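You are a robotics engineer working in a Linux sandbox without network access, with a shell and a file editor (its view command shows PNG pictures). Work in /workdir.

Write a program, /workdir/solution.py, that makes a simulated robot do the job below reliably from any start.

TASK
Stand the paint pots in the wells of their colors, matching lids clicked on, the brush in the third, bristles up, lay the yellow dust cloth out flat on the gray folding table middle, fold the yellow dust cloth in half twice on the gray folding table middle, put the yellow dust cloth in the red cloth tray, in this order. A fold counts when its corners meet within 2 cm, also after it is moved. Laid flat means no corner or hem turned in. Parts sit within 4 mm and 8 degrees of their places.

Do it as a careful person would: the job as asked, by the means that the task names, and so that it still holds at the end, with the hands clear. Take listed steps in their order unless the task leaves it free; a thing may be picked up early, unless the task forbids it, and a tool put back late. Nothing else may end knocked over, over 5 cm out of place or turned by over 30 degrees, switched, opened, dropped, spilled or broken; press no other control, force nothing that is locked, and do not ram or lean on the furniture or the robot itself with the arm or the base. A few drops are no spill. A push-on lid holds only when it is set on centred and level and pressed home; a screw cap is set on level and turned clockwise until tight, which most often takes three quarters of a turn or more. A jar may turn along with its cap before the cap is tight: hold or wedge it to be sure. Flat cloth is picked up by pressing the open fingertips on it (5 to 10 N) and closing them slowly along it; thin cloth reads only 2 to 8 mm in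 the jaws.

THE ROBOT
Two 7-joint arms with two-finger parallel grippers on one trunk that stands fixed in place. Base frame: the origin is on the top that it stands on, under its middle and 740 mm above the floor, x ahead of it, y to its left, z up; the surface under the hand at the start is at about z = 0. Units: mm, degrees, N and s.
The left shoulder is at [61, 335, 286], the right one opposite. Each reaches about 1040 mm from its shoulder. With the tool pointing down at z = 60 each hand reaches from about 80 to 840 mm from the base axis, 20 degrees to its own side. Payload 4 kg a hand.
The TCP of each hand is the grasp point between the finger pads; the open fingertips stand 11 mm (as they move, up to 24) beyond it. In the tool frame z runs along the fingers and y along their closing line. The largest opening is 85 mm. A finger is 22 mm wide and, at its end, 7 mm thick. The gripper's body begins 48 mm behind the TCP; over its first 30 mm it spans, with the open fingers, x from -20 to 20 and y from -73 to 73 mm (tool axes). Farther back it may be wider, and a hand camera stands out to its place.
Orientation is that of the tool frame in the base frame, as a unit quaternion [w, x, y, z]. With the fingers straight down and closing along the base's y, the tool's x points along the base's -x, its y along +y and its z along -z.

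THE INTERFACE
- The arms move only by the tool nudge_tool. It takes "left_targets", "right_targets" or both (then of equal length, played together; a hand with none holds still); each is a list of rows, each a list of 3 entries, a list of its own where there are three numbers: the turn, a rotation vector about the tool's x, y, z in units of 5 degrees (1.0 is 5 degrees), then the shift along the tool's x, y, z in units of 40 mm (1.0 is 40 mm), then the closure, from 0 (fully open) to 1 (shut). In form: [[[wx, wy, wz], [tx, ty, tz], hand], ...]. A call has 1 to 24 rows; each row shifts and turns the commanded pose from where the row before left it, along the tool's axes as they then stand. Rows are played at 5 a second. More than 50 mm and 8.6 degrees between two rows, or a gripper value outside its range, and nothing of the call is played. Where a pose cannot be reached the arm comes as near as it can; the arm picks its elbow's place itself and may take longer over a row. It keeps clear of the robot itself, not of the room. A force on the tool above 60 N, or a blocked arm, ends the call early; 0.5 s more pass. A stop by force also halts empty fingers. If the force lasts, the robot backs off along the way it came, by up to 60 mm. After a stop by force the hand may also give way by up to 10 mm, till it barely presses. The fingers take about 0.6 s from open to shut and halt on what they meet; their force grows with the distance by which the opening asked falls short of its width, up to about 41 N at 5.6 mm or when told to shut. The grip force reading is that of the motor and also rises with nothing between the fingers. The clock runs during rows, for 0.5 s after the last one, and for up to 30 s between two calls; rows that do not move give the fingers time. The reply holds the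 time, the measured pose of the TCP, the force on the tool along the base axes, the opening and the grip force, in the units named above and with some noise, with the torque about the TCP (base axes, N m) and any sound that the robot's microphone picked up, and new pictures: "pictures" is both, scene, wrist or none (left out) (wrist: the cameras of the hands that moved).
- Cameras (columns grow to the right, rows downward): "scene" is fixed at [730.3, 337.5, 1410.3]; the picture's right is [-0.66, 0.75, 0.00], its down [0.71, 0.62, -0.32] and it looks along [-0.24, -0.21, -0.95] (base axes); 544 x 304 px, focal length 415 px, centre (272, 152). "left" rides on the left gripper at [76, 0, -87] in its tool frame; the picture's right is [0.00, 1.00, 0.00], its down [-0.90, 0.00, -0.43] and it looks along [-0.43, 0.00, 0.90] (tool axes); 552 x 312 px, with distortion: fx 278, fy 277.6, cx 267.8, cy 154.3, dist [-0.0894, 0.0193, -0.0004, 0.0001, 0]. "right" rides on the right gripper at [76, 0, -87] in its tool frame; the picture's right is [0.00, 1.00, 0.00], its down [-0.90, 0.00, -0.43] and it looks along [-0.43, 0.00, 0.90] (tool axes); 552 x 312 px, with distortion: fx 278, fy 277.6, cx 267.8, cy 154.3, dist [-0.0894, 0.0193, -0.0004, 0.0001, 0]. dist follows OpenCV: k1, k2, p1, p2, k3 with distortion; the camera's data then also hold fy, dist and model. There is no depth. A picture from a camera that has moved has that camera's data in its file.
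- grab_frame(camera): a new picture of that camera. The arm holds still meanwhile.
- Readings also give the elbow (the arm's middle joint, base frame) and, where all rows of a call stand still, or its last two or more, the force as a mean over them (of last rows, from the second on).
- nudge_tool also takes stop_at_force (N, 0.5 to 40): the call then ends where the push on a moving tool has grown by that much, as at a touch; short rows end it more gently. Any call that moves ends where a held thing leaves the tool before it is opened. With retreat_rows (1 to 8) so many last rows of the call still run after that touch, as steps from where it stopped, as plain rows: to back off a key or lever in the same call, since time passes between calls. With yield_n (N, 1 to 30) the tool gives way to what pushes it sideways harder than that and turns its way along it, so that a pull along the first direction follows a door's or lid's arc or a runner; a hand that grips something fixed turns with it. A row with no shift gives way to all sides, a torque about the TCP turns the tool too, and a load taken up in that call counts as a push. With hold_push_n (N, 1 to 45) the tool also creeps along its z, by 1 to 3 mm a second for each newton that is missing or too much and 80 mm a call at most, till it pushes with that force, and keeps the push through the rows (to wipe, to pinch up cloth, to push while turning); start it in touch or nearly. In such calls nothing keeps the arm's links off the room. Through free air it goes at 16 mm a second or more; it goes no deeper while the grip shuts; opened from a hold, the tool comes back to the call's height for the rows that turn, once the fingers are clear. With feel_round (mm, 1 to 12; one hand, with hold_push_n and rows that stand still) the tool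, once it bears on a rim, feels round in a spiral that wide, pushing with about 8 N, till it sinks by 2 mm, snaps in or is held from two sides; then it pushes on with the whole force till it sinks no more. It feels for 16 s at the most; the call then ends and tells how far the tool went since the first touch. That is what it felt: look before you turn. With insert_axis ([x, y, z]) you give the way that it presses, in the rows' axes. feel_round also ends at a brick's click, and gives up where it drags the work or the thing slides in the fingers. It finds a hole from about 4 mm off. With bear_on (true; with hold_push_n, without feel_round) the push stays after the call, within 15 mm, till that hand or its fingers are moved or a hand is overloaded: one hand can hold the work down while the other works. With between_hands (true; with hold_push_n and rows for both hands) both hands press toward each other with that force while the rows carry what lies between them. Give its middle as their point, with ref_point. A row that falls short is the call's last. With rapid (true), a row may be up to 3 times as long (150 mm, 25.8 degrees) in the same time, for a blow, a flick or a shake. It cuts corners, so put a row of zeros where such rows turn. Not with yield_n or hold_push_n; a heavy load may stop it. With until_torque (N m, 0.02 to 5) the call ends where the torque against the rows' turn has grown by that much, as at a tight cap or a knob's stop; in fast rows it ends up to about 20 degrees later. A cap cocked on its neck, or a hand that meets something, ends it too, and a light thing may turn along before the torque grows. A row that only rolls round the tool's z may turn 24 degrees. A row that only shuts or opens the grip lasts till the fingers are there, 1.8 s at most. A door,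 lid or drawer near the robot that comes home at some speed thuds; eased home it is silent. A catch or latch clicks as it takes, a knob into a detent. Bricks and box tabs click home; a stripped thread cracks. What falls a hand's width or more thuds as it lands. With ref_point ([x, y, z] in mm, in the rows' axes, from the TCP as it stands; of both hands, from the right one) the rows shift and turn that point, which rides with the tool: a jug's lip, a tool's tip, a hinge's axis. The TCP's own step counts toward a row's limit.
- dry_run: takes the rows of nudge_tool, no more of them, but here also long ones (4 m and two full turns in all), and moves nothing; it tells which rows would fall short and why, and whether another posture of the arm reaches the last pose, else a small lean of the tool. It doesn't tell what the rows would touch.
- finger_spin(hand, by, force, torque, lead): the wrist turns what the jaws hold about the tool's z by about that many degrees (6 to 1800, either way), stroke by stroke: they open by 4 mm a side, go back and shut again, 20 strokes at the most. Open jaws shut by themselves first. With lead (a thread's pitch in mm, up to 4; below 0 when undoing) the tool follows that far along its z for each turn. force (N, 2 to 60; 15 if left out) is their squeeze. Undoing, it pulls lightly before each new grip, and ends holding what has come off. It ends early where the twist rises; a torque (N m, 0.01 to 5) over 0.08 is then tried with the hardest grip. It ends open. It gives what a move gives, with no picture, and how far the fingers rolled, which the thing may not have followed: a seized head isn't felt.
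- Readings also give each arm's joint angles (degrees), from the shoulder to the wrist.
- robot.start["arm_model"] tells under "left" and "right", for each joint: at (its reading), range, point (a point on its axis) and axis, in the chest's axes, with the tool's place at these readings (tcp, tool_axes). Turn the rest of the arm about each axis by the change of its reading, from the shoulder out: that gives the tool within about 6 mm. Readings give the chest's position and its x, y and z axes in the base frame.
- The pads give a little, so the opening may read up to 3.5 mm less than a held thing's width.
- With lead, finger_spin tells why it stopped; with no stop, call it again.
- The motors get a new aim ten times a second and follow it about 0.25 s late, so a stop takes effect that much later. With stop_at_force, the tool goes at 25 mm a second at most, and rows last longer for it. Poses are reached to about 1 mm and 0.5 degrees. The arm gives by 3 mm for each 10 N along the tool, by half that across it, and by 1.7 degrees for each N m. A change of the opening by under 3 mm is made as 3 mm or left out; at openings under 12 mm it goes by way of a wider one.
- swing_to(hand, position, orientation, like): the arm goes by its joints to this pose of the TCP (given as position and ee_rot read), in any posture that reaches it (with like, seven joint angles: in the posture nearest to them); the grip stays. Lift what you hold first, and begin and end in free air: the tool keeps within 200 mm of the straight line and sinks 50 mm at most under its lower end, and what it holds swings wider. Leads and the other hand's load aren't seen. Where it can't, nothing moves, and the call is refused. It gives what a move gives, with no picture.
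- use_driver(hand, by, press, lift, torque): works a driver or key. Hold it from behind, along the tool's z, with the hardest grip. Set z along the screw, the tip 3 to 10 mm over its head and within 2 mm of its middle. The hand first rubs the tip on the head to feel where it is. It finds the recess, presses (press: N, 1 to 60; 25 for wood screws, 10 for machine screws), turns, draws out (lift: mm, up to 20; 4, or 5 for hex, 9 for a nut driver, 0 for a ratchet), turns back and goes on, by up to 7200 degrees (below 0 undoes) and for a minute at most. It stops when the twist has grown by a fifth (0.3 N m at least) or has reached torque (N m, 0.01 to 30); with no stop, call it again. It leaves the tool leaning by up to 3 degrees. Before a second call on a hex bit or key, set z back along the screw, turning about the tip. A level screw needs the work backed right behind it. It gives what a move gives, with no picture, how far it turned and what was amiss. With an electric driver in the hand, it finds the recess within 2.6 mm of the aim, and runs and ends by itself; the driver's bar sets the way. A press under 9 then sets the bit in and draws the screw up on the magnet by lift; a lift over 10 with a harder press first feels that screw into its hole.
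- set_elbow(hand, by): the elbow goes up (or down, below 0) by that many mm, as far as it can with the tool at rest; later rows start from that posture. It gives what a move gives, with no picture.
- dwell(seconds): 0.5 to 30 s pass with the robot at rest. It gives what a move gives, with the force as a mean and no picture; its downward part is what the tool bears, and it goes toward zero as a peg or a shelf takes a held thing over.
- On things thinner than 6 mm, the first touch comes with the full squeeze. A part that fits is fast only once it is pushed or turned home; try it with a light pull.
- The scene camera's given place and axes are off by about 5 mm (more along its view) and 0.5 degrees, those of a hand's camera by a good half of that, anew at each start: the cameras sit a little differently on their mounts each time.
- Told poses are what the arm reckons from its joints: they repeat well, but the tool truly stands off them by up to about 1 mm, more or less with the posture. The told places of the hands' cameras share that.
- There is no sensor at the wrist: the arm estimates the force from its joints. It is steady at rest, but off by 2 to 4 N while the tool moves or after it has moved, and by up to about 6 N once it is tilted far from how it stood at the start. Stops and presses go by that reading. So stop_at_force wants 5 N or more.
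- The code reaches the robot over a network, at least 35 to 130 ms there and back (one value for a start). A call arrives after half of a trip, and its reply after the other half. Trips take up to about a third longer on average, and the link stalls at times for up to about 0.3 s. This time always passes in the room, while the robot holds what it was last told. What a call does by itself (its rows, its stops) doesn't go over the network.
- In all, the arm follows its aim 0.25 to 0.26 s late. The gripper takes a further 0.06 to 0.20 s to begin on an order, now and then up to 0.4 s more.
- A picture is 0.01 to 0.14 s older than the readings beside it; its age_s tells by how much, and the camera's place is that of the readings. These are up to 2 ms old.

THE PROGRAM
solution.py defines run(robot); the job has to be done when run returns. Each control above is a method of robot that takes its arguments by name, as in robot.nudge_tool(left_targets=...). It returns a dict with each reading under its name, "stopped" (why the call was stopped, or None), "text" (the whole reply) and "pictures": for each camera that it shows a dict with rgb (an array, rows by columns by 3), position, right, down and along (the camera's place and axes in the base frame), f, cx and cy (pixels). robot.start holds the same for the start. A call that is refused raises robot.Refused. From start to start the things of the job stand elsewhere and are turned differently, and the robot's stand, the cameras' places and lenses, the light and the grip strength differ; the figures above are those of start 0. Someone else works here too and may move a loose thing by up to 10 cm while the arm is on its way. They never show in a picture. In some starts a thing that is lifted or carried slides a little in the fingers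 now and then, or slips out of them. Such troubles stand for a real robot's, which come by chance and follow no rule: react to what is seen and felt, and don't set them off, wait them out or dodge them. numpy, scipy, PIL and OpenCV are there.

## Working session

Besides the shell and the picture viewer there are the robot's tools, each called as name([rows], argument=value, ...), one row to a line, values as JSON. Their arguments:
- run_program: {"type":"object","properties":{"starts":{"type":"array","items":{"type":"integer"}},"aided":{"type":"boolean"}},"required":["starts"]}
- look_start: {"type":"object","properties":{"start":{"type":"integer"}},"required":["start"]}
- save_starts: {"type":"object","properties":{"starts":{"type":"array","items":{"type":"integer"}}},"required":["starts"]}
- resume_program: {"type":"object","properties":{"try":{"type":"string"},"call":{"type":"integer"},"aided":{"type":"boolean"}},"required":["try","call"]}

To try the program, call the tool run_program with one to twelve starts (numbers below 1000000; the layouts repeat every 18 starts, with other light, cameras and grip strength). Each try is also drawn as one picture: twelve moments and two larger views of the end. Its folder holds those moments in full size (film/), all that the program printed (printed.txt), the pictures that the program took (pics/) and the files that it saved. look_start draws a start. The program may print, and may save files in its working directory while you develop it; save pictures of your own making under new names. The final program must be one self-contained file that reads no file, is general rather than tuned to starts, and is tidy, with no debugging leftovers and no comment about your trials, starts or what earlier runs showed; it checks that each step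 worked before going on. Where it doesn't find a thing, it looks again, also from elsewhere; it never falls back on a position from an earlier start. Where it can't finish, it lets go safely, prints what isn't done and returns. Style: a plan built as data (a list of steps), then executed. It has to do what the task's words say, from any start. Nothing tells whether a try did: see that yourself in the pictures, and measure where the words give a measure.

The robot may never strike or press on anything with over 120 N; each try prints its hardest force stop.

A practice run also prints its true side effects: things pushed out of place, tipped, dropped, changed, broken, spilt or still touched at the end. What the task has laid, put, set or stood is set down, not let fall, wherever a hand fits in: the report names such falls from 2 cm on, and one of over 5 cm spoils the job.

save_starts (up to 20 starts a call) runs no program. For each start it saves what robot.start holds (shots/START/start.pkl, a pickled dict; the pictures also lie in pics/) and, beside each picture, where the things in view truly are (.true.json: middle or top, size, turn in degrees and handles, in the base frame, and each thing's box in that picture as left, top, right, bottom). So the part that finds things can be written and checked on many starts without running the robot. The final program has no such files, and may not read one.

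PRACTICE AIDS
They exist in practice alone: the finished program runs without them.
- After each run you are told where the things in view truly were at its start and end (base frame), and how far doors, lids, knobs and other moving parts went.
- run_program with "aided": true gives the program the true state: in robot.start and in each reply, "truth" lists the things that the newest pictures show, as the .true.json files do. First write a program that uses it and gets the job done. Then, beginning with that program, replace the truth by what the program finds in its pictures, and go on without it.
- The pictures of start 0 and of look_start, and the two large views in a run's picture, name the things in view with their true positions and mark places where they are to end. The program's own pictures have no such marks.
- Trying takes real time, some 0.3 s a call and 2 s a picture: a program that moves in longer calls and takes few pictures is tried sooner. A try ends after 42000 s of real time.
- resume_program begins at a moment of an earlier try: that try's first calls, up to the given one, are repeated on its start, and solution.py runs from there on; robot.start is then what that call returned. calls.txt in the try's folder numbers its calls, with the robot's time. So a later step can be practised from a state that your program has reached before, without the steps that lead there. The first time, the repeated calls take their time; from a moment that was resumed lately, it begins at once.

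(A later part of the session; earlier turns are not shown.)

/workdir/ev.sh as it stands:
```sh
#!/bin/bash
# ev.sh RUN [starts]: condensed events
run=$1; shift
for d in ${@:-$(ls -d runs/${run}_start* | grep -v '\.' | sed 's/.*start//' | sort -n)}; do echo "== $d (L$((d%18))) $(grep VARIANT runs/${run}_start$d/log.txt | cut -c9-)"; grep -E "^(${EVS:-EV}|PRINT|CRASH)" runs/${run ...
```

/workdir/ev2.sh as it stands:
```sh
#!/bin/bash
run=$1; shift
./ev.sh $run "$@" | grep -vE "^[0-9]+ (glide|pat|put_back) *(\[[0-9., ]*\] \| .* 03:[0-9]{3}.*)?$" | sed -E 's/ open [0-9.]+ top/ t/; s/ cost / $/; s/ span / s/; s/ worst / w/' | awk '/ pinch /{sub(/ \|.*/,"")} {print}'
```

run_program(starts=[54,57,58,77,78,61,62,65,67,69,70,81], aided=true)

```text
start 54: the program ran to its end; ended at 762 s after 440 calls; force stops 0; side effects: none; picture: runs/025_start54/film.png
truly, at the start (base frame, mm): cream paint pot middle [584.0, 293.0, 25.0], turned 178.0 degrees; green paint pot middle [469.0, 229.0, 25.0], turned 10.0 degrees; stubby touch-up brush middle [456.0, 111.0, 46.0], turned -176.0 degrees; cream pot lid middle [551.0, 454.0, 7.0], turned -146.0 degrees; green pot lid middle [432.0, 329.0, 7.0], turned -97.0 degrees; yellow dust cloth middle [228.0, 26.0, 18.0], its own corners [[260.0, 78.0, 1.0], [122.0, 89.0, 7.0], [182.0, -81.0, 1.0], [369.0, -51.0, 1.0]], 33% lying open; gray folding table middle top [200.0, 100.0, 0.0], turned 180.0 degrees; red cloth tray inside top [512.0, -107.0, 4.0], turned -164.0 degrees; red cloth tray middle [512.0, -107.0, 15.0], turned -164.0 degrees; pot holder middle [600.0, 134.0, 11.0], turned 180.0 degrees
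truly, at the end (base frame, mm): stubby touch-up brush middle [536.0, 125.0, 51.0], turned -176.0 degrees; cream pot lid middle [661.0, 126.0, 54.0], turned -144.0 degrees; green pot lid middle [597.0, 126.0, 54.0], turned -97.0 degrees; yellow dust cloth middle [269.0, 147.0, 2.0], its own corners [[123.0, 209.0, 2.0], [287.0, -8.0, 4.0], [284.0, -6.0, 1.0], [128.0, 207.0, 1.0]], 51% lying open; gray folding table middle top [200.0, 100.0, 0.0], turned 180.0 degrees; red cloth tray inside top [512.0, -107.0, 4.0], turned -164.0 degrees; shop rag middle [473.0, -552.0, 143.0], its own corners [[370.0, -485.0, 143.0], [376.0, -623.0, 143.0], [573.0, -615.0, 143.0], [567.0, -478.0, 145.0]], 100% lying open; red cloth tray middle [512.0, -107.0, 15.0], turned -164.0 degrees; glue gun trigger middle [267.0, -644.0, 162.0], slid to -0.0 (shut 0.0, open 12.0); hot glue gun middle [284.0, -674.0, 162.0], turned 90.0 degrees; pot holder middle [601.0, 134.0, 11.0], turned 180.0 degrees; glue gun cord middle [414.0, -754.0, 161.0]
truly, parts that move: glue gun trigger slides from 0 (shut) to 12 (open) mm: -0 at the start, -0 to -0 on the way, -0 at the end
lay the cloth out flat: the way is barred: an arm fell short
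fold the cloth in half again: both layers of the cloth could not be taken
CAP

start 57: the program ran to its end; ended at 762 s after 428 calls; force stops 0; side effects: touch cloth is still touched; picture: runs/025_start57/film.png
truly, at the start (base frame, mm): cream paint pot middle [507.0, 161.0, 25.0], turned -177.0 degrees; green paint pot middle [485.0, 370.0, 25.0], turned 168.0 degrees; stubby touch-up brush middle [471.0, 43.0, 46.0], turned 165.0 degrees; cream pot lid middle [535.0, 293.0, 7.0], turned 157.0 degrees; green pot lid middle [651.0, 368.0, 7.0], turned 125.0 degrees; yellow dust cloth middle [299.0, -15.0, 22.0], its own corners [[340.0, 35.0, 1.0], [207.0, 53.0, 1.0], [223.0, -98.0, 2.0], [419.0, -72.0, 36.0]], 32% lying open; gray folding table middle top [250.0, 50.0, 0.0], turned 180.0 degrees; red cloth tray inside top [528.0, -96.0, 4.0], turned 177.0 degrees; red cloth tray middle [528.0, -96.0, 15.0], turned 177.0 degrees; pot holder middle [650.0, 84.0, 11.0], turned 180.0 degrees
truly, at the end (base frame, mm): cream paint pot middle [711.0, 75.0, 30.0], turned 174.0 degrees; green paint pot middle [647.0, 75.0, 30.0], turned 162.0 degrees; stubby touch-up brush middle [587.0, 75.0, 51.0], turned 170.0 degrees; cream pot lid middle [711.0, 75.0, 54.0], turned 162.0 degrees; green pot lid middle [647.0, 75.0, 54.0], turned 122.0 degrees; yellow dust cloth middle [215.0, -26.0, 2.0], its own corners [[74.0, 35.0, 2.0], [233.0, -178.0, 2.0], [224.0, -182.0, 1.0], [76.0, 49.0, 1.0]], 51% lying open; gray folding table middle top [250.0, 50.0, 0.0], turned 180.0 degrees; red cloth tray inside top [528.0, -96.0, 4.0], turned 177.0 degrees; shop rag middle [523.0, -602.0, 143.0], its own corners [[420.0, -535.0, 143.0], [426.0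, -673.0, 143.0], [623.0, -665.0, 143.0], [617.0, -528.0, 145.0]], 100% lying open; red cloth tray middle [528.0, -96.0, 15.0], turned 177.0 degrees; hot glue gun middle [334.0, -724.0, 162.0], turned 90.0 degrees; pot holder middle [651.0, 83.0, 11.0], turned 180.0 degrees
CAP

start 58: the program ran to its end; ended at 761 s after 425 calls; force stops 0; side effects: touch cloth is still touched; picture: runs/025_start58/film.png
truly, at the start (base frame, mm): cream paint pot middle [623.0, 383.0, 25.0], turned 22.0 degrees; green paint pot middle [291.0, 362.0, 25.0], turned -105.0 degrees; stubby touch-up brush middle [427.0, 136.0, 46.0], turned 159.0 degrees; cream pot lid middle [462.0, 297.0, 7.0], turned -90.0 degrees; green pot lid middle [458.0, 447.0, 7.0], turned 153.0 degrees; yellow dust cloth middle [247.0, 175.0, 22.0], its own corners [[306.0, 220.0, 1.0], [190.0, 243.0, 1.0], [138.0, 98.0, 2.0], [353.0, 108.0, 1.0]], 31% lying open; gray folding table middle top [200.0, 150.0, 0.0], turned 180.0 degrees; red cloth tray inside top [605.0, 20.0, 4.0], turned 180.0 degrees; red cloth tray middle [605.0, 20.0, 15.0], turned 180.0 degrees; pot holder middle [600.0, 184.0, 11.0], turned 180.0 degrees
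truly, at the end (base frame, mm): cream paint pot middle [662.0, 176.0, 30.0], turned 17.0 degrees; green paint pot middle [596.0, 175.0, 30.0], turned -114.0 degrees; stubby touch-up brush middle [535.0, 177.0, 51.0], turned 157.0 degrees; cream pot lid middle [662.0, 176.0, 54.0], turned -85.0 degrees; green pot lid middle [596.0, 175.0, 54.0], turned 150.0 degrees; yellow dust cloth middle [242.0, 108.0, 7.0], its own corners [[426.0, 102.0, 1.0], [327.0, 296.0, 1.0], [63.0, 170.0, 14.0], [193.0, -72.0, 12.0]], 82% lying open; gray folding table middle top [200.0, 150.0, 0.0], turned 180.0 degrees; red cloth tray inside top [605.0, 20.0, 4.0], turned 180.0 degrees; folded orange t-shirt middle [-286.0, 138.0, 29.0], turned -179.0 degrees; folded orange t-shirt middle [-293.0, 120.0, 9.0], turned 179.0 degrees; red cloth tray middle [605.0, 20.0, 15.0], turned 180.0 degrees
lay the cloth out flat: the way is barred: stopped in row 24 (left hand): the arm was blocked (hand on the other arm); the commanded pose is now the measured one
press the crease: the first fold is not true
CAP

start 77: the program ran to its end; ended at 761 s after 479 calls; force stops 0; side effects: none; picture: runs/025_start77/film.png
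truly, at the start (base frame, mm): cream paint pot middle [645.0, 364.0, 25.0], turned 3.0 degrees; green paint pot middle [636.0, 174.0, 25.0], turned -71.0 degrees; stubby touch-up brush middle [504.0, 130.0, 46.0], turned -176.0 degrees; cream pot lid middle [628.0, 258.0, 7.0], turned -178.0 degrees; green pot lid middle [415.0, 322.0, 7.0], turned 129.0 degrees; yellow dust cloth middle [239.0, -48.0, 25.0], its own corners [[271.0, 24.0, 1.0], [135.0, -8.0, 1.0], [191.0, -119.0, 2.0], [361.0, -88.0, 1.0]], 26% lying open; gray folding table middle top [250.0, 50.0, 0.0], turned 180.0 degrees; red cloth tray inside top [621.0, -118.0, 4.0], turned -156.0 degrees; red cloth tray middle [621.0, -118.0, 15.0], turned -156.0 degrees; pot holder middle [650.0, 84.0, 11.0], turned 180.0 degrees
truly, at the end (base frame, mm): stubby touch-up brush middle [586.0, 76.0, 51.0], turned 179.0 degrees; cream pot lid middle [712.0, 76.0, 54.0], turned 174.0 degrees; green pot lid middle [644.0, 77.0, 54.0], turned 130.0 degrees; yellow dust cloth middle [258.0, 31.0, 2.0], its own corners [[271.0, 189.0, 2.0], [116.0, -29.0, 3.0], [116.0, -39.0, 1.0], [268.0, 186.0, 1.0]], 52% lying open; gray folding table middle top [250.0, 50.0, 0.0], turned 180.0 degrees; red cloth tray inside top [621.0, -118.0, 4.0], turned -156.0 degrees
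fold the cloth in half again: both layers of the cloth could not be taken
CAP

start 78: the program ran to its end; ended at 765 s after 414 calls; force stops 0; side effects: none; picture: runs/025_start78/film.png
truly, at the start (base frame, mm): cream paint pot middle [600.0, 293.0, 25.0], turned -132.0 degrees; green paint pot middle [470.0, 296.0, 25.0], turned -156.0 degrees; stubby touch-up brush middle [472.0, 199.0, 46.0], turned 178.0 degrees; cream pot lid middle [378.0, 454.0, 7.0], turned -75.0 degrees; green pot lid middle [579.0, 429.0, 7.0], turned 68.0 degrees; yellow dust cloth middle [236.0, 91.0, 21.0], its own corners [[252.0, 144.0, 1.0], [121.0, 141.0, 23.0], [195.0, -2.0, 9.0], [375.0, 55.0, 3.0]], 28% lying open; red cloth tray inside top [567.0, -36.0, 4.0], turned 168.0 degrees; red cloth tray middle [567.0, -36.0, 15.0], turned 168.0 degrees; pot holder middle [600.0, 184.0, 11.0], turned 180.0 degrees
truly, at the end (base frame, mm): stubby touch-up brush middle [536.0, 175.0, 51.0], turned -179.0 degrees; cream pot lid middle [660.0, 176.0, 54.0], turned -81.0 degrees; green pot lid middle [596.0, 175.0, 54.0], turned 73.0 degrees; yellow dust cloth middle [229.0, 138.0, 2.0], its own corners [[272.0, -20.0, 1.0], [103.0, 179.0, 1.0], [79.0, 186.0, 8.0], [261.0, -14.0, 3.0]], 52% lying open; gray folding table middle top [200.0, 150.0, 0.0], turned 180.0 degrees; red cloth tray inside top [567.0, -36.0, 4.0], turned 168.0 degrees; pot holder middle [600.0, 184.0, 11.0], turned 180.0 degrees; red cloth tray middle [567.0, -36.0, 15.0], turned 168.0 degrees
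truly, parts that move: glue gun trigger slides from 0 (shut) to 12 (open) mm: -0 at the start, -0 to -0 on the way, -0 at the end
press the crease: the first fold is not true
CAP

start 61: the program ran to its end; ended at 762 s after 414 calls; force stops 0; side effects: none; picture: runs/025_start61/film.png
truly, at the start (base frame, mm): cream paint pot middle [652.0, 415.0, 25.0], turned 2.0 degrees; green paint pot middle [452.0, 270.0, 25.0], turned -179.0 degrees; stubby touch-up brush middle [436.0, 136.0, 46.0], turned 163.0 degrees; cream pot lid middle [413.0, 355.0, 7.0], turned 25.0 degrees; green pot lid middle [469.0, 432.0, 7.0], turned -2.0 degrees; yellow dust cloth middle [262.0, 143.0, 20.0], its own corners [[302.0, 202.0, 1.0], [159.0, 209.0, 1.0], [229.0, 52.0, 12.0], [378.0, 88.0, 1.0]], 29% lying open; gray folding table middle top [200.0, 150.0, 0.0], turned 180.0 degrees; red cloth tray inside top [565.0, -28.0, 4.0], turned -157.0 degrees; red cloth tray middle [565.0, -28.0, 15.0], turned -157.0 degrees; pot holder middle [600.0, 184.0, 11.0], turned 180.0 degrees
truly, at the end (base frame, mm): stubby touch-up brush middle [535.0, 174.0, 51.0], turned 161.0 degrees; cream pot lid middle [661.0, 174.0, 54.0], turned 22.0 degrees; green pot lid middle [595.0, 175.0, 54.0], turned 0.0 degrees; yellow dust cloth middle [273.0, 111.0, 3.0], its own corners [[120.0, 154.0, 1.0], [312.0, -42.0, 4.0], [318.0, -43.0, 3.0], [147.0, 154.0, 1.0]], 52% lying open; gray folding table middle top [200.0, 150.0, 0.0], turned 180.0 degrees; red cloth tray inside top [565.0, -28.0, 4.0], turned -157.0 degrees; pot holder middle [600.0, 183.0, 11.0], turned -180.0 degrees; red cloth tray middle [565.0, -28.0, 15.0], turned -157.0 degrees
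truly, parts that move: glue gun trigger slides from 0 (shut) to 12 (open) mm: -0 at the start, -0 to -0 on the way, -0 at the end
CAP

start 62: the program ran to its end; ended at 761 s after 457 calls; force stops 0; side effects: none; picture: runs/025_start62/film.png
truly, at the start (base frame, mm): cream paint pot middle [602.0, 406.0, 25.0], turned 44.0 degrees; green paint pot middle [686.0, 264.0, 25.0], turned -42.0 degrees; stubby touch-up brush middle [436.0, 147.0, 46.0], turned -157.0 degrees; cream pot lid middle [448.0, 277.0, 7.0], turned 145.0 degrees; green pot lid middle [472.0, 361.0, 7.0], turned 161.0 degrees; yellow dust cloth middle [192.0, 86.0, 21.0], its own corners [[229.0, 115.0, 1.0], [79.0, 139.0, 3.0], [118.0, 7.0, 2.0], [324.0, 45.0, 1.0]], 28% lying open; red cloth tray inside top [541.0, -72.0, 4.0], turned -170.0 degrees; red cloth tray middle [541.0, -72.0, 15.0], turned -170.0 degrees; pot holder middle [600.0, 134.0, 11.0], turned -180.0 degrees
truly, at the end (base frame, mm): stubby touch-up brush middle [536.0, 125.0, 51.0], turned -161.0 degrees; cream pot lid middle [662.0, 124.0, 54.0], turned 139.0 degrees; green pot lid middle [596.0, 125.0, 54.0], turned 153.0 degrees; yellow dust cloth middle [187.0, 69.0, 3.0], its own corners [[231.0, -83.0, 1.0], [35.0, 110.0, 1.0], [45.0, 86.0, 3.0], [221.0, -78.0, 4.0]], 52% lying open; gray folding table middle top [200.0, 100.0, 0.0], turned -180.0 degrees; red cloth tray inside top [541.0, -72.0, 4.0], turned -170.0 degrees; shop rag middle [474.0, -552.0, 143.0], its own corners [[371.0, -485.0, 143.0], [377.0, -623.0, 143.0], [573.0, -615.0, 143.0], [567.0, -478.0, 145.0]], 100% lying open; glue gun trigger middle [267.0, -644.0, 162.0], slid to -0.0 (shut 0.0, open 12.0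); hot glue gun middle [284.0, -674.0, 162.0], turned 90.0 degrees; red cloth tray middle [541.0, -72.0, 15.0], turned -170.0 degrees; glue gun cord middle [414.0, -754.0, 161.0]
truly, parts that move: glue gun trigger slides from 0 (shut) to 12 (open) mm: -0 at the start, -0 to -0 on the way, -0 at the end
green lid: the green lid slipped from the fingers
CAP

start 65: the program ran to its end; ended at 760 s after 440 calls; force stops 0; side effects: touch cloth is still touched; picture: runs/025_start65/film.png
truly, at the start (base frame, mm): cream paint pot middle [648.0, 468.0, 25.0], turned 75.0 degrees; green paint pot middle [521.0, 474.0, 25.0], turned -144.0 degrees; stubby touch-up brush middle [526.0, 271.0, 46.0], turned -156.0 degrees; cream pot lid middle [649.0, 353.0, 7.0], turned -156.0 degrees; green pot lid middle [435.0, 459.0, 7.0], turned -165.0 degrees; yellow dust cloth middle [290.0, 201.0, 21.0], its own corners [[340.0, 246.0, 1.0], [241.0, 299.0, 1.0], [182.0, 134.0, 1.0], [395.0, 114.0, 1.0]], 33% lying open; gray folding table middle top [250.0, 150.0, 0.0], turned -180.0 degrees; red cloth tray inside top [530.0, -6.0, 4.0], turned 164.0 degrees; red cloth tray middle [530.0, -6.0, 15.0], turned 164.0 degrees; pot holder middle [650.0, 184.0, 11.0], turned -180.0 degrees
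truly, at the end (base frame, mm): stubby touch-up brush middle [585.0, 177.0, 51.0], turned -163.0 degrees; cream pot lid middle [712.0, 176.0, 54.0], turned -158.0 degrees; green pot lid middle [647.0, 177.0, 54.0], turned -169.0 degrees; yellow dust cloth middle [266.0, 142.0, 4.0], its own corners [[412.0, -3.0, 1.0], [436.0, 206.0, 2.0], [211.0, 265.0, 1.0], [84.0, 51.0, 1.0]], 77% lying open; gray folding table middle top [250.0, 150.0, 0.0], turned -180.0 degrees; red cloth tray inside top [530.0, -6.0, 4.0], turned 164.0 degrees; pot holder middle [650.0, 184.0, 11.0], turned 180.0 degrees; red cloth tray middle [530.0, -6.0, 15.0], turned 164.0 degrees
fold the cloth in half again: both layers of the cloth could not be taken
CAP

start 67: the program ran to its end; ended at 761 s after 434 calls; force stops 0; side effects: touch cloth is still touched; picture: runs/025_start67/film.png
truly, at the start (base frame, mm): cream paint pot middle [728.0, 247.0, 25.0], turned 1.0 degrees; green paint pot middle [496.0, 302.0, 25.0], turned 179.0 degrees; stubby touch-up brush middle [500.0, 67.0, 46.0], turned -161.0 degrees; cream pot lid middle [622.0, 193.0, 7.0], turned 5.0 degrees; green pot lid middle [481.0, 141.0, 7.0], turned 95.0 degrees; yellow dust cloth middle [178.0, 42.0, 18.0], its own corners [[233.0, 102.0, 1.0], [106.0, 147.0, 1.0], [87.0, -17.0, 2.0], [304.0, -47.0, 1.0]], 35% lying open; gray folding table middle top [250.0, 50.0, 0.0], turned 180.0 degrees; red cloth tray inside top [561.0, -166.0, 4.0], turned 172.0 degrees; red cloth tray middle [561.0, -166.0, 15.0], turned 172.0 degrees; pot holder middle [650.0, 84.0, 11.0], turned 180.0 degrees
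truly, at the end (base frame, mm): stubby touch-up brush middle [585.0, 76.0, 51.0], turned -159.0 degrees; cream pot lid middle [711.0, 76.0, 54.0], turned 4.0 degrees; green pot lid middle [646.0, 75.0, 54.0], turned 120.0 degrees; yellow dust cloth middle [267.0, 9.0, 2.0], its own corners [[267.0, -146.0, 1.0], [157.0, 87.0, 1.0], [135.0, 92.0, 4.0], [263.0, -148.0, 4.0]], 51% lying open; gray folding table middle top [250.0, 50.0, 0.0], turned 180.0 degrees; red cloth tray inside top [561.0, -166.0, 4.0], turned 172.0 degrees; shop rag middle [523.0, -602.0, 143.0], its own corners [[420.0, -535.0, 143.0], [426.0, -673.0, 143.0], [623.0, -665.0, 143.0], [617.0, -528.0, 145.0]], 100% lying open; red cloth tray middle [561.0, -166.0, 15.0], turned 172.0 degrees; pot holder middle [650.0, 84.0, 11.0], turned 180.0 degrees; hot glue gun middle [334.0, -724.0, 162.0], turned 90.0 degrees
press the crease: the first fold is not true
CAP

start 69: the program ran to its end; ended at 763 s after 433 calls; force stops 0; side effects: touch cloth is still touched; picture: runs/025_start69/film.png
truly, at the start (base frame, mm): cream paint pot middle [265.0, 386.0, 25.0], turned -178.0 degrees; green paint pot middle [432.0, 110.0, 25.0], turned 92.0 degrees; stubby touch-up brush middle [453.0, 203.0, 46.0], turned -151.0 degrees; cream pot lid middle [550.0, 287.0, 7.0], turned 173.0 degrees; green pot lid middle [470.0, 501.0, 7.0], turned -127.0 degrees; yellow dust cloth middle [174.0, 125.0, 24.0], its own corners [[189.0, 202.0, 1.0], [76.0, 198.0, 15.0], [125.0, 39.0, 14.0], [312.0, 70.0, 1.0]], 29% lying open; red cloth tray inside top [489.0, -58.0, 4.0], turned -167.0 degrees; red cloth tray middle [489.0, -58.0, 15.0], turned -167.0 degrees; pot holder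 middle [600.0, 184.0, 11.0], turned 180.0 degrees
truly, at the end (base frame, mm): cream paint pot middle [663.0, 176.0, 30.0], turned 170.0 degrees; green paint pot middle [597.0, 176.0, 30.0], turned 94.0 degrees; stubby touch-up brush middle [535.0, 175.0, 51.0], turned -148.0 degrees; cream pot lid middle [663.0, 176.0, 54.0], turned -151.0 degrees; green pot lid middle [597.0, 176.0, 54.0], turned -135.0 degrees; yellow dust cloth middle [230.0, 143.0, 253.0], its own corners [[166.0, 216.0, 129.0], [193.0, 208.0, 322.0], [325.0, 74.0, 144.0], [262.0, 23.0, 323.0]], 18% lying open; gray folding table middle top [200.0, 150.0, 0.0], turned 180.0 degrees; red cloth tray inside top [489.0, -59.0, 4.0], turned -167.0 degrees; red cloth tray middle [489.0, -59.0, 15.0], turned -167.0 degrees
truly, parts that move: glue gun trigger slides from 0 (shut) to 12 (open) mm: -0 at the start, -0 to -0 on the way, -0 at the end; glue gun switch turns from -25 (shut) to 25 (open) degrees: -25 at the start, -25 to -25 on the way, -25 at the end
cream pot: the cream pot slipped from the fingers
fold the cloth in half again: the second fold is not true
CAP

start 70: the program ran to its end; ended at 760 s after 412 calls; force stops 0; side effects: touch cloth is still touched; picture: runs/025_start70/film.png
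truly, at the start (base frame, mm): cream paint pot middle [508.0, 444.0, 25.0], turned -137.0 degrees; green paint pot middle [653.0, 360.0, 25.0], turned -140.0 degrees; stubby touch-up brush middle [448.0, 133.0, 46.0], turned -179.0 degrees; cream pot lid middle [628.0, 248.0, 7.0], turned -55.0 degrees; green pot lid middle [432.0, 301.0, 7.0], turned -27.0 degrees; yellow dust cloth middle [199.0, 114.0, 21.0], its own corners [[241.0, 183.0, 1.0], [92.0, 144.0, 1.0], [144.0, 35.0, 2.0], [263.0, 131.0, 10.0]], 30% lying open; gray folding table middle top [200.0, 100.0, 0.0], turned 180.0 degrees; red cloth tray inside top [479.0, -101.0, 4.0], turned 164.0 degrees; red cloth tray middle [479.0, -101.0, 15.0], turned 164.0 degrees; pot holder middle [600.0, 134.0, 11.0], turned 180.0 degrees
truly, at the end (base frame, mm): stubby touch-up brush middle [535.0, 126.0, 51.0], turned 179.0 degrees; cream pot lid middle [661.0, 126.0, 54.0], turned -61.0 degrees; green pot lid middle [595.0, 125.0, 54.0], turned -22.0 degrees; yellow dust cloth middle [192.0, 63.0, 3.0], its own corners [[230.0, -78.0, 1.0], [51.0, 88.0, 3.0], [48.0, 86.0, 5.0], [223.0, -74.0, 7.0]], 46% lying open; gray folding table middle top [200.0, 100.0, 0.0], turned 180.0 degrees; red cloth tray middle [479.0, -101.0, 15.0], turned 164.0 degrees; pot holder middle [600.0, 134.0, 11.0], turned 180.0 degrees; folded orange t-shirt middle [-286.0, 88.0, 29.0], turned -179.0 degrees; folded orange t-shirt middle [-293.0, 70.0, 9.0], turned 179.0 degrees
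truly, parts that move: glue gun trigger slides from 0 (shut) to 12 (open) mm: -0 at the start, -0 to -0 on the way, -0 at the end
CAP

start 81: the program ran to its end; ended at 761 s after 439 calls; force stops 0; side effects: touch cloth is still touched; picture: runs/025_start81/film.png
truly, at the start (base frame, mm): cream paint pot middle [346.0, 300.0, 25.0], turned 18.0 degrees; green paint pot middle [488.0, 218.0, 25.0], turned -117.0 degrees; stubby touch-up brush middle [405.0, 117.0, 46.0], turned -158.0 degrees; cream pot lid middle [540.0, 323.0, 7.0], turned -16.0 degrees; green pot lid middle [618.0, 198.0, 7.0], turned -72.0 degrees; yellow dust cloth middle [197.0, 23.0, 20.0], its own corners [[252.0, 67.0, 1.0], [127.0, 72.0, 1.0], [93.0, -15.0, 1.0], [295.0, -97.0, 1.0]], 32% lying open; gray folding table middle top [150.0, 50.0, 0.0], turned -180.0 degrees; red cloth tray inside top [550.0, -118.0, 4.0], turned 177.0 degrees; red cloth tray middle [550.0, -118.0, 15.0], turned 177.0 degrees; pot holder middle [550.0, 84.0, 11.0], turned -180.0 degrees
truly, at the end (base frame, mm): stubby touch-up brush middle [486.0, 76.0, 51.0], turned -156.0 degrees; cream pot lid middle [613.0, 75.0, 54.0], turned -14.0 degrees; green pot lid middle [545.0, 76.0, 54.0], turned -74.0 degrees; yellow dust cloth middle [173.0, 78.0, 9.0], its own corners [[68.0, -10.0, 1.0], [126.0, -81.0, 1.0], [336.0, 174.0, 1.0], [165.0, 96.0, 6.0]], 50% lying open; gray folding table middle top [150.0, 50.0, 0.0], turned -180.0 degrees; red cloth tray inside top [550.0, -118.0, 4.0], turned 177.0 degrees; pot holder middle [551.0, 83.0, 11.0], turned 180.0 degrees; red cloth tray middle [550.0, -118.0, 15.0], turned 177.0 degrees
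truly, parts that move: glue gun trigger slides from 0 (shut) to 12 (open) mm: -0 at the start, -0 to -0 on the way, -0 at the end
fold the cloth in half again: the first fold is not true
CAP
```

```bash
cd /workdir; ./ev2.sh 025 54 57 58 77 78 61 | cut -c1-190
```

```text
== 54 (L0) 
168 see [201,184,213,105] w31 | n34 t 61 z [1,7,1,1] 03:169 12:180 01:139 23:189 02:177 13:284
186 pinch [2.9 2.9] rl o40 2@26 3@35 s243 $5 at [230 100] c-60
left the tool hang<glide<g
taut 263 0.4
234 see [363,139,262,152] w54 | n39 t 30 z [1,14,1,1] 03:143 12:326 01:90 23:144 02:287 13:190
249 pinch [2.9 3.2] lr o40 1@30 2@32 s294 $15 at [230 130] c-120
taut 314 -0.7
292 see [483,283,325,114] w126 | n44 t 37 z [1,3,4,1] 03:333 12:298 01:86 23:250 02:367 13:321
312 pinch [2.5 2.9] lr o40 3@33 0@33 s304 $7 at [230 100] c-165
taut 322 4.5
PRINT lay the cloth out flat: the way is barred: an arm fell short
392 see [339,273,330,261] w5 | n49 t 13 z [1,1,12,1] 03:333 12:333 01:276 23:260
408 pinch [2.9 2.9] rl o40 0@35 1@35 s243 $6 at [230 100] c-60
taut 259 3.5
445 see [335,278,334,269] w3 | n54 t 11 z [1,1,11,2] 03:335 12:337 01:278 23:266
462 pinch F1 [2.5 2.5] lr o54  s244 $5 at [280 160] c30 
462 wings [[[146,147],[146,153]],[[133,133],[138,143]]] | n56 t 40 z [1,1,11,1] 03:293 12:292 01:278 23:265 
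472 glide [2.5, 2.5] | n57 t 30 z [2,5,1,1] 03:8 12:7
491 see [281,169,277,169] w3 | n59 t 16 z [2,5,1,1] 03:8 12:7
558 see [281,166,275,166] w3 | n60 t 8 z [2,5,1,1] 03:8 12:5
583 pinch F2 [2.5 3.2] rl o54  s134 $2 at [240 130] c-105 
583 wings [[[109,110],[116,117]],[[112,114],[118,119]]] | n62 t 44 z [4,9,1,1] 03:8 12:9 
627 see [270,165,273,166] w2 | n63 t 13 z [3,5,1,1] 03:8 12:5
651 pinch F2 [4.8 4.8] rl o54  s133 $2 at [240 130] c-105 
651 wings [[[98,100],[110,112]],[[115,116],[117,118]]] | n65 t 41 z [3,4,1,1] 03:7 12:4 
695 see [267,164,274,164] w3 | n67 t 13 z [2,4,1,1] 03:7 12:5
716 pinch F2 [6.5 3.2] rl o54  s132 $2 at [240 130] c-105 
716 wings [[[99,101],[109,111]],[[114,115],[116,117]]] | n69 t 44 z [3,4,1,1] 03:5 12:5 
759 see [273,165,273,165] w3 | n70 t 10 z [2,4,1,1] 03:5 12:5
PRINT fold the cloth in half again: both layers of the cloth could not be taken
CAP
== 57 (L3) 
171 see [226,162,249,188] w87 | n33 t 71 z [1,1,2,36] 03:138 12:152 01:134 23:201 02:177 13:249
201 pinch [2.7 2.1] rl o40 2@35 3@62 s161 $7 at [230  80] c-45
taut 165 4.7
242 see [329,263,327,215] w7 | n37 t 34 z [1,1,1,1] 03:328 12:331 01:210 23:253
257 pinch [2.3 2.3] rl o40 2@33 3@32 s243 $6 at [230  80] c-45
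taut 256 3.4
302 see [334,278,331,269] w4 | n42 t 7 z [1,1,1,1] 03:334 12:332 01:272 23:276
324 pinch [2.3 2.3] rl o40 2@34 3@33 s243 $7 at [250  80] c-30
taut 263 4.2
363 see [330,277,321,271] w6 | n47 t 11 z [1,1,1,1] 03:330 12:334 01:273 23:271
382 pinch [2.3 2.3] rl o40 2@34 3@34 s243 $4 at [270  50] c75
taut 255 4.2
416 see [320,272,334,275] w7 | n51 t 11 z [1,1,1,1] 03:328 12:333 01:274 23:268
436 pinch [2.3 2.7] lr o40 0@33 1@34 s243 $2 at [270  50] c-105
taut 259 4.4
469 see [319,276,335,274] w5 | n55 t 14 z [1,1,1,1] 03:323 12:335 01:275 23:271
514 pinch [2.7 2.3] lr o40 2@34 3@38 s243 $2 at [250  50] c90
taut 263 5.2
556 see [332,276,332,274] w3 | n60 t 5 z [1,1,1,1] 03:336 12:336 01:275 23:276
579 pinch F1 [2.3 2.7] lr o54  s245 $4 at [230 -10] c30 
579 wings [[[143,145],[143,143]],[[136,137],[144,146]]] | n62 t 43 z [1,1,1,1] 03:289 12:292 01:274 23:275 
587 glide [2.3, 2.7] | n63 t 30 z [3,2,1,1] 03:3 12:4
602 see [278,171,277,164] w4 | n64 t 12 z [3,2,1,1] 03:2 12:4
642 see [278,167,277,166] w3 | n65 t 6 z [3,2,1,1] 03:2 12:4
665 pinch F2 [2.7 3.1] rl o54  s134 $1 at [250  20] c60 
665 wings [[[106,107],[117,117]],[[114,115],[117,125]]] | n67 t 44 z [2,2,1,1] 03:11 12:5 
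711 see [276,165,273,166] w4 | n68 t 9 z [2,1,1,1] 03:5 12:6
733 pinch F2 [4.4 6.3] rl o54  s133 $1 at [250  20] c60 
733 wings [[[105,106],[118,121]],[[114,118],[117,131]]] | n70 t 43 z [1,2,1,1] 03:23 12:4 
CAP
== 58 (L4) 
163 see [234,146,149,179] w54 | n34 t 66 z [1,1,2,1] 03:121 12:154 01:118 23:215 02:208 13:212
PRINT lay the cloth out flat: the way is barred: stopped in row 24 (left hand): the arm was blocked (hand on the other arm); the commanded pose is now the measured one
198 see [234,149,142,181] w50 | n36 t 66 z [1,1,2,1] 03:121 12:154 01:118 23:215 02:208 13:212
221 pinch [2.8 3.7] rl o40 2@34 3@69 s191 $9 at [250 120] c-45
taut 175 8.7
258 see [315,224,276,167] w14 | n40 t 32 z [1,1,1,1] 03:239 12:317 01:151 23:219 02:297 13:355
274 pinch [2.3 2.8] lr o40 1@33 2@35 s304 $8 at [250  90] c-165
taut 320 3.3
312 see [338,259,329,261] w6 | n44 t 13 z [1,1,1,1] 03:333 12:328 01:269 23:259
332 pinch [3.2 2.8] rl o40 3@34 0@36 s304 $5 at [230 120] c30
taut 320 3.9
376 see [333,272,334,267] w3 | n49 t 7 z [1,1,1,1] 03:338 12:332 01:272 23:275
399 pinch F1 [2.3 2.3] lr o54  s240 $7 at [240 150] c45 
399 wings [[[145,150],[142,147]],[[137,140],[134,136]]] | n51 t 41 z [1,1,1,1] 03:279 12:287 01:276 23:274 
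409 glide [2.3, 2.3] | n52 t 32 z [1,1,3,3] 03:10 12:8
430 see [283,170,275,168] w7 | n54 t 18 z [1,1,3,3] 03:11 12:7
497 see [282,169,277,165] w6 | n55 t 10 z [1,1,3,3] 03:11 12:7
PRINT press the crease: the first fold is not true
508 see [281,167,276,165] w6 | n57 t 10 z [1,1,3,3] 03:11 12:7
522 pinch [0.] r o26 3@136 s0 $0 at [280 150] c-90
540 see [282,169,273,164] w6 | n59 t 11 z [1,1,3,3] 03:11 12:6
559 pinch [0.7] r o30 3@143 s0 $0 at [280 150] c-90
574 see [280,169,273,164] w7 | n61 t 11 z [1,1,3,3] 03:11 12:6
608 pinch [2.1] r o34 3@140 s0 $0 at [280 150] c-90
637 see [259,135,291,162] w22 | n64 t 46 z [1,34,1,1] 03:241 12:234 01:138 23:105 02:289 13:240
654 pinch [2.3 8.5] lr o40 1@27 2@25 s241 $9 at [210 120] c120
taut 261 0.2
693 see [300,246,320,252] w16 | n68 t 28 z [1,1,1,19] 03:327 12:273 01:243 23:204
716 pinch [2.8 2.1] rl o40 3@29 0@31 s304 $23 at [250 120] c-60
taut 305 2.8
744 see [332,272,335,226] w6 | n72 t 19 z [1,1,1,10] 03:329 12:333 01:214 23:273
CAP
== 77 (L5) 
186 see [186,136,225,91] w31 | n37 t 73 z [1,1,2,1] 03:144 12:124 01:140 23:173 02:164 13:240
207 pinch [3.8 2.4] rl o40 2@34 3@34 s186 $2 at [250  50] c-60
taut 206 1.7
259 see [281,233,325,202] w20 | n42 t 39 z [1,2,15,1] 03:336 12:244 01:212 23:249 02:372 13:361
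277 pinch [2.8 2.8] rl o40 3@33 0@33 s304 $3 at [270  50] c30
taut 316 3.1
312 see [336,230,329,279] w9 | n46 t 27 z [1,2,1,3] 03:329 12:333 01:276 23:222
334 pinch [2.8 2.4] lr o40 0@32 1@33 s243 $1 at [270  50] c105
taut 259 3.2
373 see [333,272,315,272] w6 | n51 t 17 z [1,1,1,1] 03:309 12:336 01:275 23:268
396 pinch [2.8 2.4] lr o40 2@35 3@34 s243 $2 at [250  50] c-60
taut 255 3.5
443 see [288,279,333,275] w31 | n56 t 28 z [1,1,1,1] 03:332 12:327 01:274 23:249
462 pinch [2.4 2.4] lr o40 0@33 1@34 s243 $2 at [270  50] c105
taut 263 4.8
502 see [333,274,335,276] w3 | n61 t 6 z [1,1,1,1] 03:337 12:334 01:279 23:270
517 pinch F1 [2.4 2.4] rl o54  s245 $1 at [270  20] c-30 
517 wings [[[150,152],[144,144]],[[146,147],[144,145]]] | n63 t 42 z [1,1,1,1] 03:293 12:292 01:279 23:272 
525 glide [2.4, 2.4] | n64 t 30 z [3,3,1,1] 03:3 12:6
539 see [278,167,276,170] w4 | n66 t 12 z [3,3,1,1] 03:3 12:6
579 see [279,167,277,166] w2 | n67 t 7 z [3,3,1,1] 03:2 12:5
599 pinch F2 [2.4 3.5] lr o54  s135 $1 at [250  50] c-75 
599 wings [[[121,122],[119,122]],[[122,125],[116,117]]] | n69 t 43 z [2,3,1,1] 03:5 12:3 
637 see [264,168,276,164] w4 | n71 t 16 z [2,3,1,1] 03:4 12:5
657 pinch F2 [3.1 3.8] lr o54  s134 $1 at [250  50] c-75 
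657 wings [[[113,115],[114,116]],[[120,134],[116,118]]] | n73 t 42 z [3,3,1,1] 03:3 12:15 
692 see [278,168,275,166] w5 | n74 t 15 z [2,3,1,1] 03:6 12:10
709 pinch F2 [3.8 4.5] lr o54  s135 $1 at [250  50] c-75 
709 wings [[[116,117],[112,114]],[[121,134],[118,119]]] | n76 t 42 z [2,3,1,1] 03:4 12:14 
744 see [277,168,275,166] w5 | n77 t 15 z [2,3,1,1] 03:4 12:10
PRINT fold the cloth in half again: both layers of the cloth could not be taken
752 see [277,168,275,166] w5 | n79 t 15 z [2,3,1,1] 03:4 12:10
CAP
== 78 (L6) 
161 see [244,138,232,154] w75 | n33 t 68 z [1,23,9,3] 03:152 12:162 01:133 23:189 02:157 13:269
182 pinch [2.5 2.9] rl o40 2@31 3@32 s243 $6 at [230 120] c-45
taut 227 3.8
217 see [309,245,341,219] w18 | n37 t 34 z [1,1,1,1] 03:336 12:253 01:233 23:261
242 pinch [3.2 2.9] rl o40 2@33 3@34 s243 $5 at [230 120] c-45
taut 253 3.4
295 see [322,272,331,220] w10 | n42 t 19 z [1,5,2,1] 03:335 12:275 01:243 23:275
318 pinch [2.9 2.9] rl o40 2@34 3@35 s243 $5 at [230 120] c-45
taut 263 5.7
358 see [331,276,326,272] w8 | n47 t 17 z [1,17,1,1] 03:336 12:329 01:268 23:272
379 pinch [2.9 2.9] rl o40 2@34 3@34 s243 $5 at [230 120] c-45
taut 263 4.3
418 see [330,275,332,272] w6 | n52 t 19 z [1,19,1,1] 03:335 12:327 01:267 23:275
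444 pinch [4.3 2.9] rl o40 2@33 3@34 s225 $6 at [230  90] c-60
taut 225 2.9
475 see [330,267,333,275] w10 | n56 t 19 z [1,19,1,1] 03:336 12:327 01:270 23:257
498 pinch [2.9 2.5] rl o40 3@35 0@35 s304 $8 at [230 120] c30
taut 324 1.2
541 see [331,275,335,273] w6 | n61 t 17 z [1,17,4,1] 03:338 12:328 01:269 23:270
565 pinch F1 [2.5 2.5] lr o54  s244 $6 at [242 150] c45 
565 wings [[[136,140],[146,152]],[[140,142],[135,139]]] | n63 t 40 z [1,17,4,1] 03:283 12:271 01:270 23:271 
574 glide [2.5, 2.5] | n64 t 34 z [1,1,9,3] 03:10 12:26
590 see [284,169,278,163] w5 | n65 t 15 z [1,1,9,3] 03:11 12:26
658 see [284,167,278,165] w6 | n66 t 10 z [1,1,9,3] 03:11 12:26
PRINT press the crease: the first fold is not true
669 see [283,167,277,165] w6 | n68 t 10 z [1,1,9,3] 03:11 12:26
684 pinch [0.] r o26 1@119 s0 $0 at [280 150] c-90
703 see [282,167,275,164] w5 | n70 t 11 z [1,1,8,3] 03:11 12:26
742 pinch [0.] r o30 1@124 s0 $0 at [280 150] c-90
760 see [282,166,275,164] w5 | n72 t 12 z [1,1,8,3] 03:13 12:26
CAP
== 61 (L7) 
161 see [229,135,211,99] w20 | n33 t 69 z [1,1,12,1] 03:137 12:172 01:143 23:154 02:167 13:250
194 pinch [4.6 2.7] lr o40 2@8 3@33 s173 $8 at [270 120] c-90
taut 157 6.7
left the tool glide<g<lay
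227 see [253,162,258,224] w82 | n37 t 43 z [1,8,10,1] 03:168 12:240 01:210 23:93 02:258 13:210
256 pinch [4.6 2.7] rl o40 3@40 0@35 s173 $10 at [250 120] c-45
taut 157 7.4
295 see [237,197,250,210] w50 | n41 t 37 z [4,3,1,1] 03:175 12:176 01:241 23:171 02:326 13:189
315 pinch [2.3 5.7] lr o40 1@34 2@45 s191 $7 at [230  90] c105
taut 166 4.5
351 see [207,248,277,218] w18 | n45 t 34 z [3,2,1,1] 03:212 12:129 01:271 23:204 02:289 13:286
370 pinch [2.7 2.3] rl o40 0@33 1@35 s243 $9 at [250 150] c-45
taut 263 2.8
410 see [335,278,326,265] w10 | n50 t 14 z [3,1,3,14] 03:321 12:330 01:272 23:261
441 pinch [3.  2.7] rl o40 0@32 1@33 s225 $5 at [230 120] c-45
taut 233 4.9
479 see [303,266,330,272] w11 | n54 t 25 z [1,1,3,14] 03:289 12:332 01:264 23:265
501 pinch [2.7 2.7] rl o40 0@32 1@33 s243 $5 at [250 150] c-45
taut 258 4.4
542 see [271,279,337,271] w12 | n58 t 21 z [1,2,3,14] 03:223 12:334 01:271 23:265
560 pinch [2.7 2.7] rl o40 0@19 1@32 s243 $6 at [230 120] c-45
taut 263 -0.1
595 see [234,290,332,271] w9 | n62 t 25 z [1,1,4,13] 03:191 12:334 01:273 23:263
617 pinch [2.3 1.9] rl o40 2@37 3@58 s191 $10 at [250 120] c75
taut 195 5.3
648 see [323,277,323,262] w12 | n67 t 21 z [1,1,1,13] 03:313 12:320 01:277 23:268
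687 pinch [2.7 2.7] rl o40 1@33 2@33 s304 $5 at [250 150] c30
taut 318 3.2
729 see [328,277,337,268] w7 | n72 t 13 z [1,2,1,13] 03:321 12:335 01:277 23:264
750 pinch F1 [2.3 2.3] lr o54  s242 $6 at [280 120] c45 
750 wings [[[144,144],[142,145]],[[144,148],[141,144]]] | n74 t 41 z [1,2,1,13] 03:281 12:292 01:275 23:266 
759 glide [2.3, 2.3] | n75 t 34 z [1,4,3,1] 03:27 12:6
CAP
```

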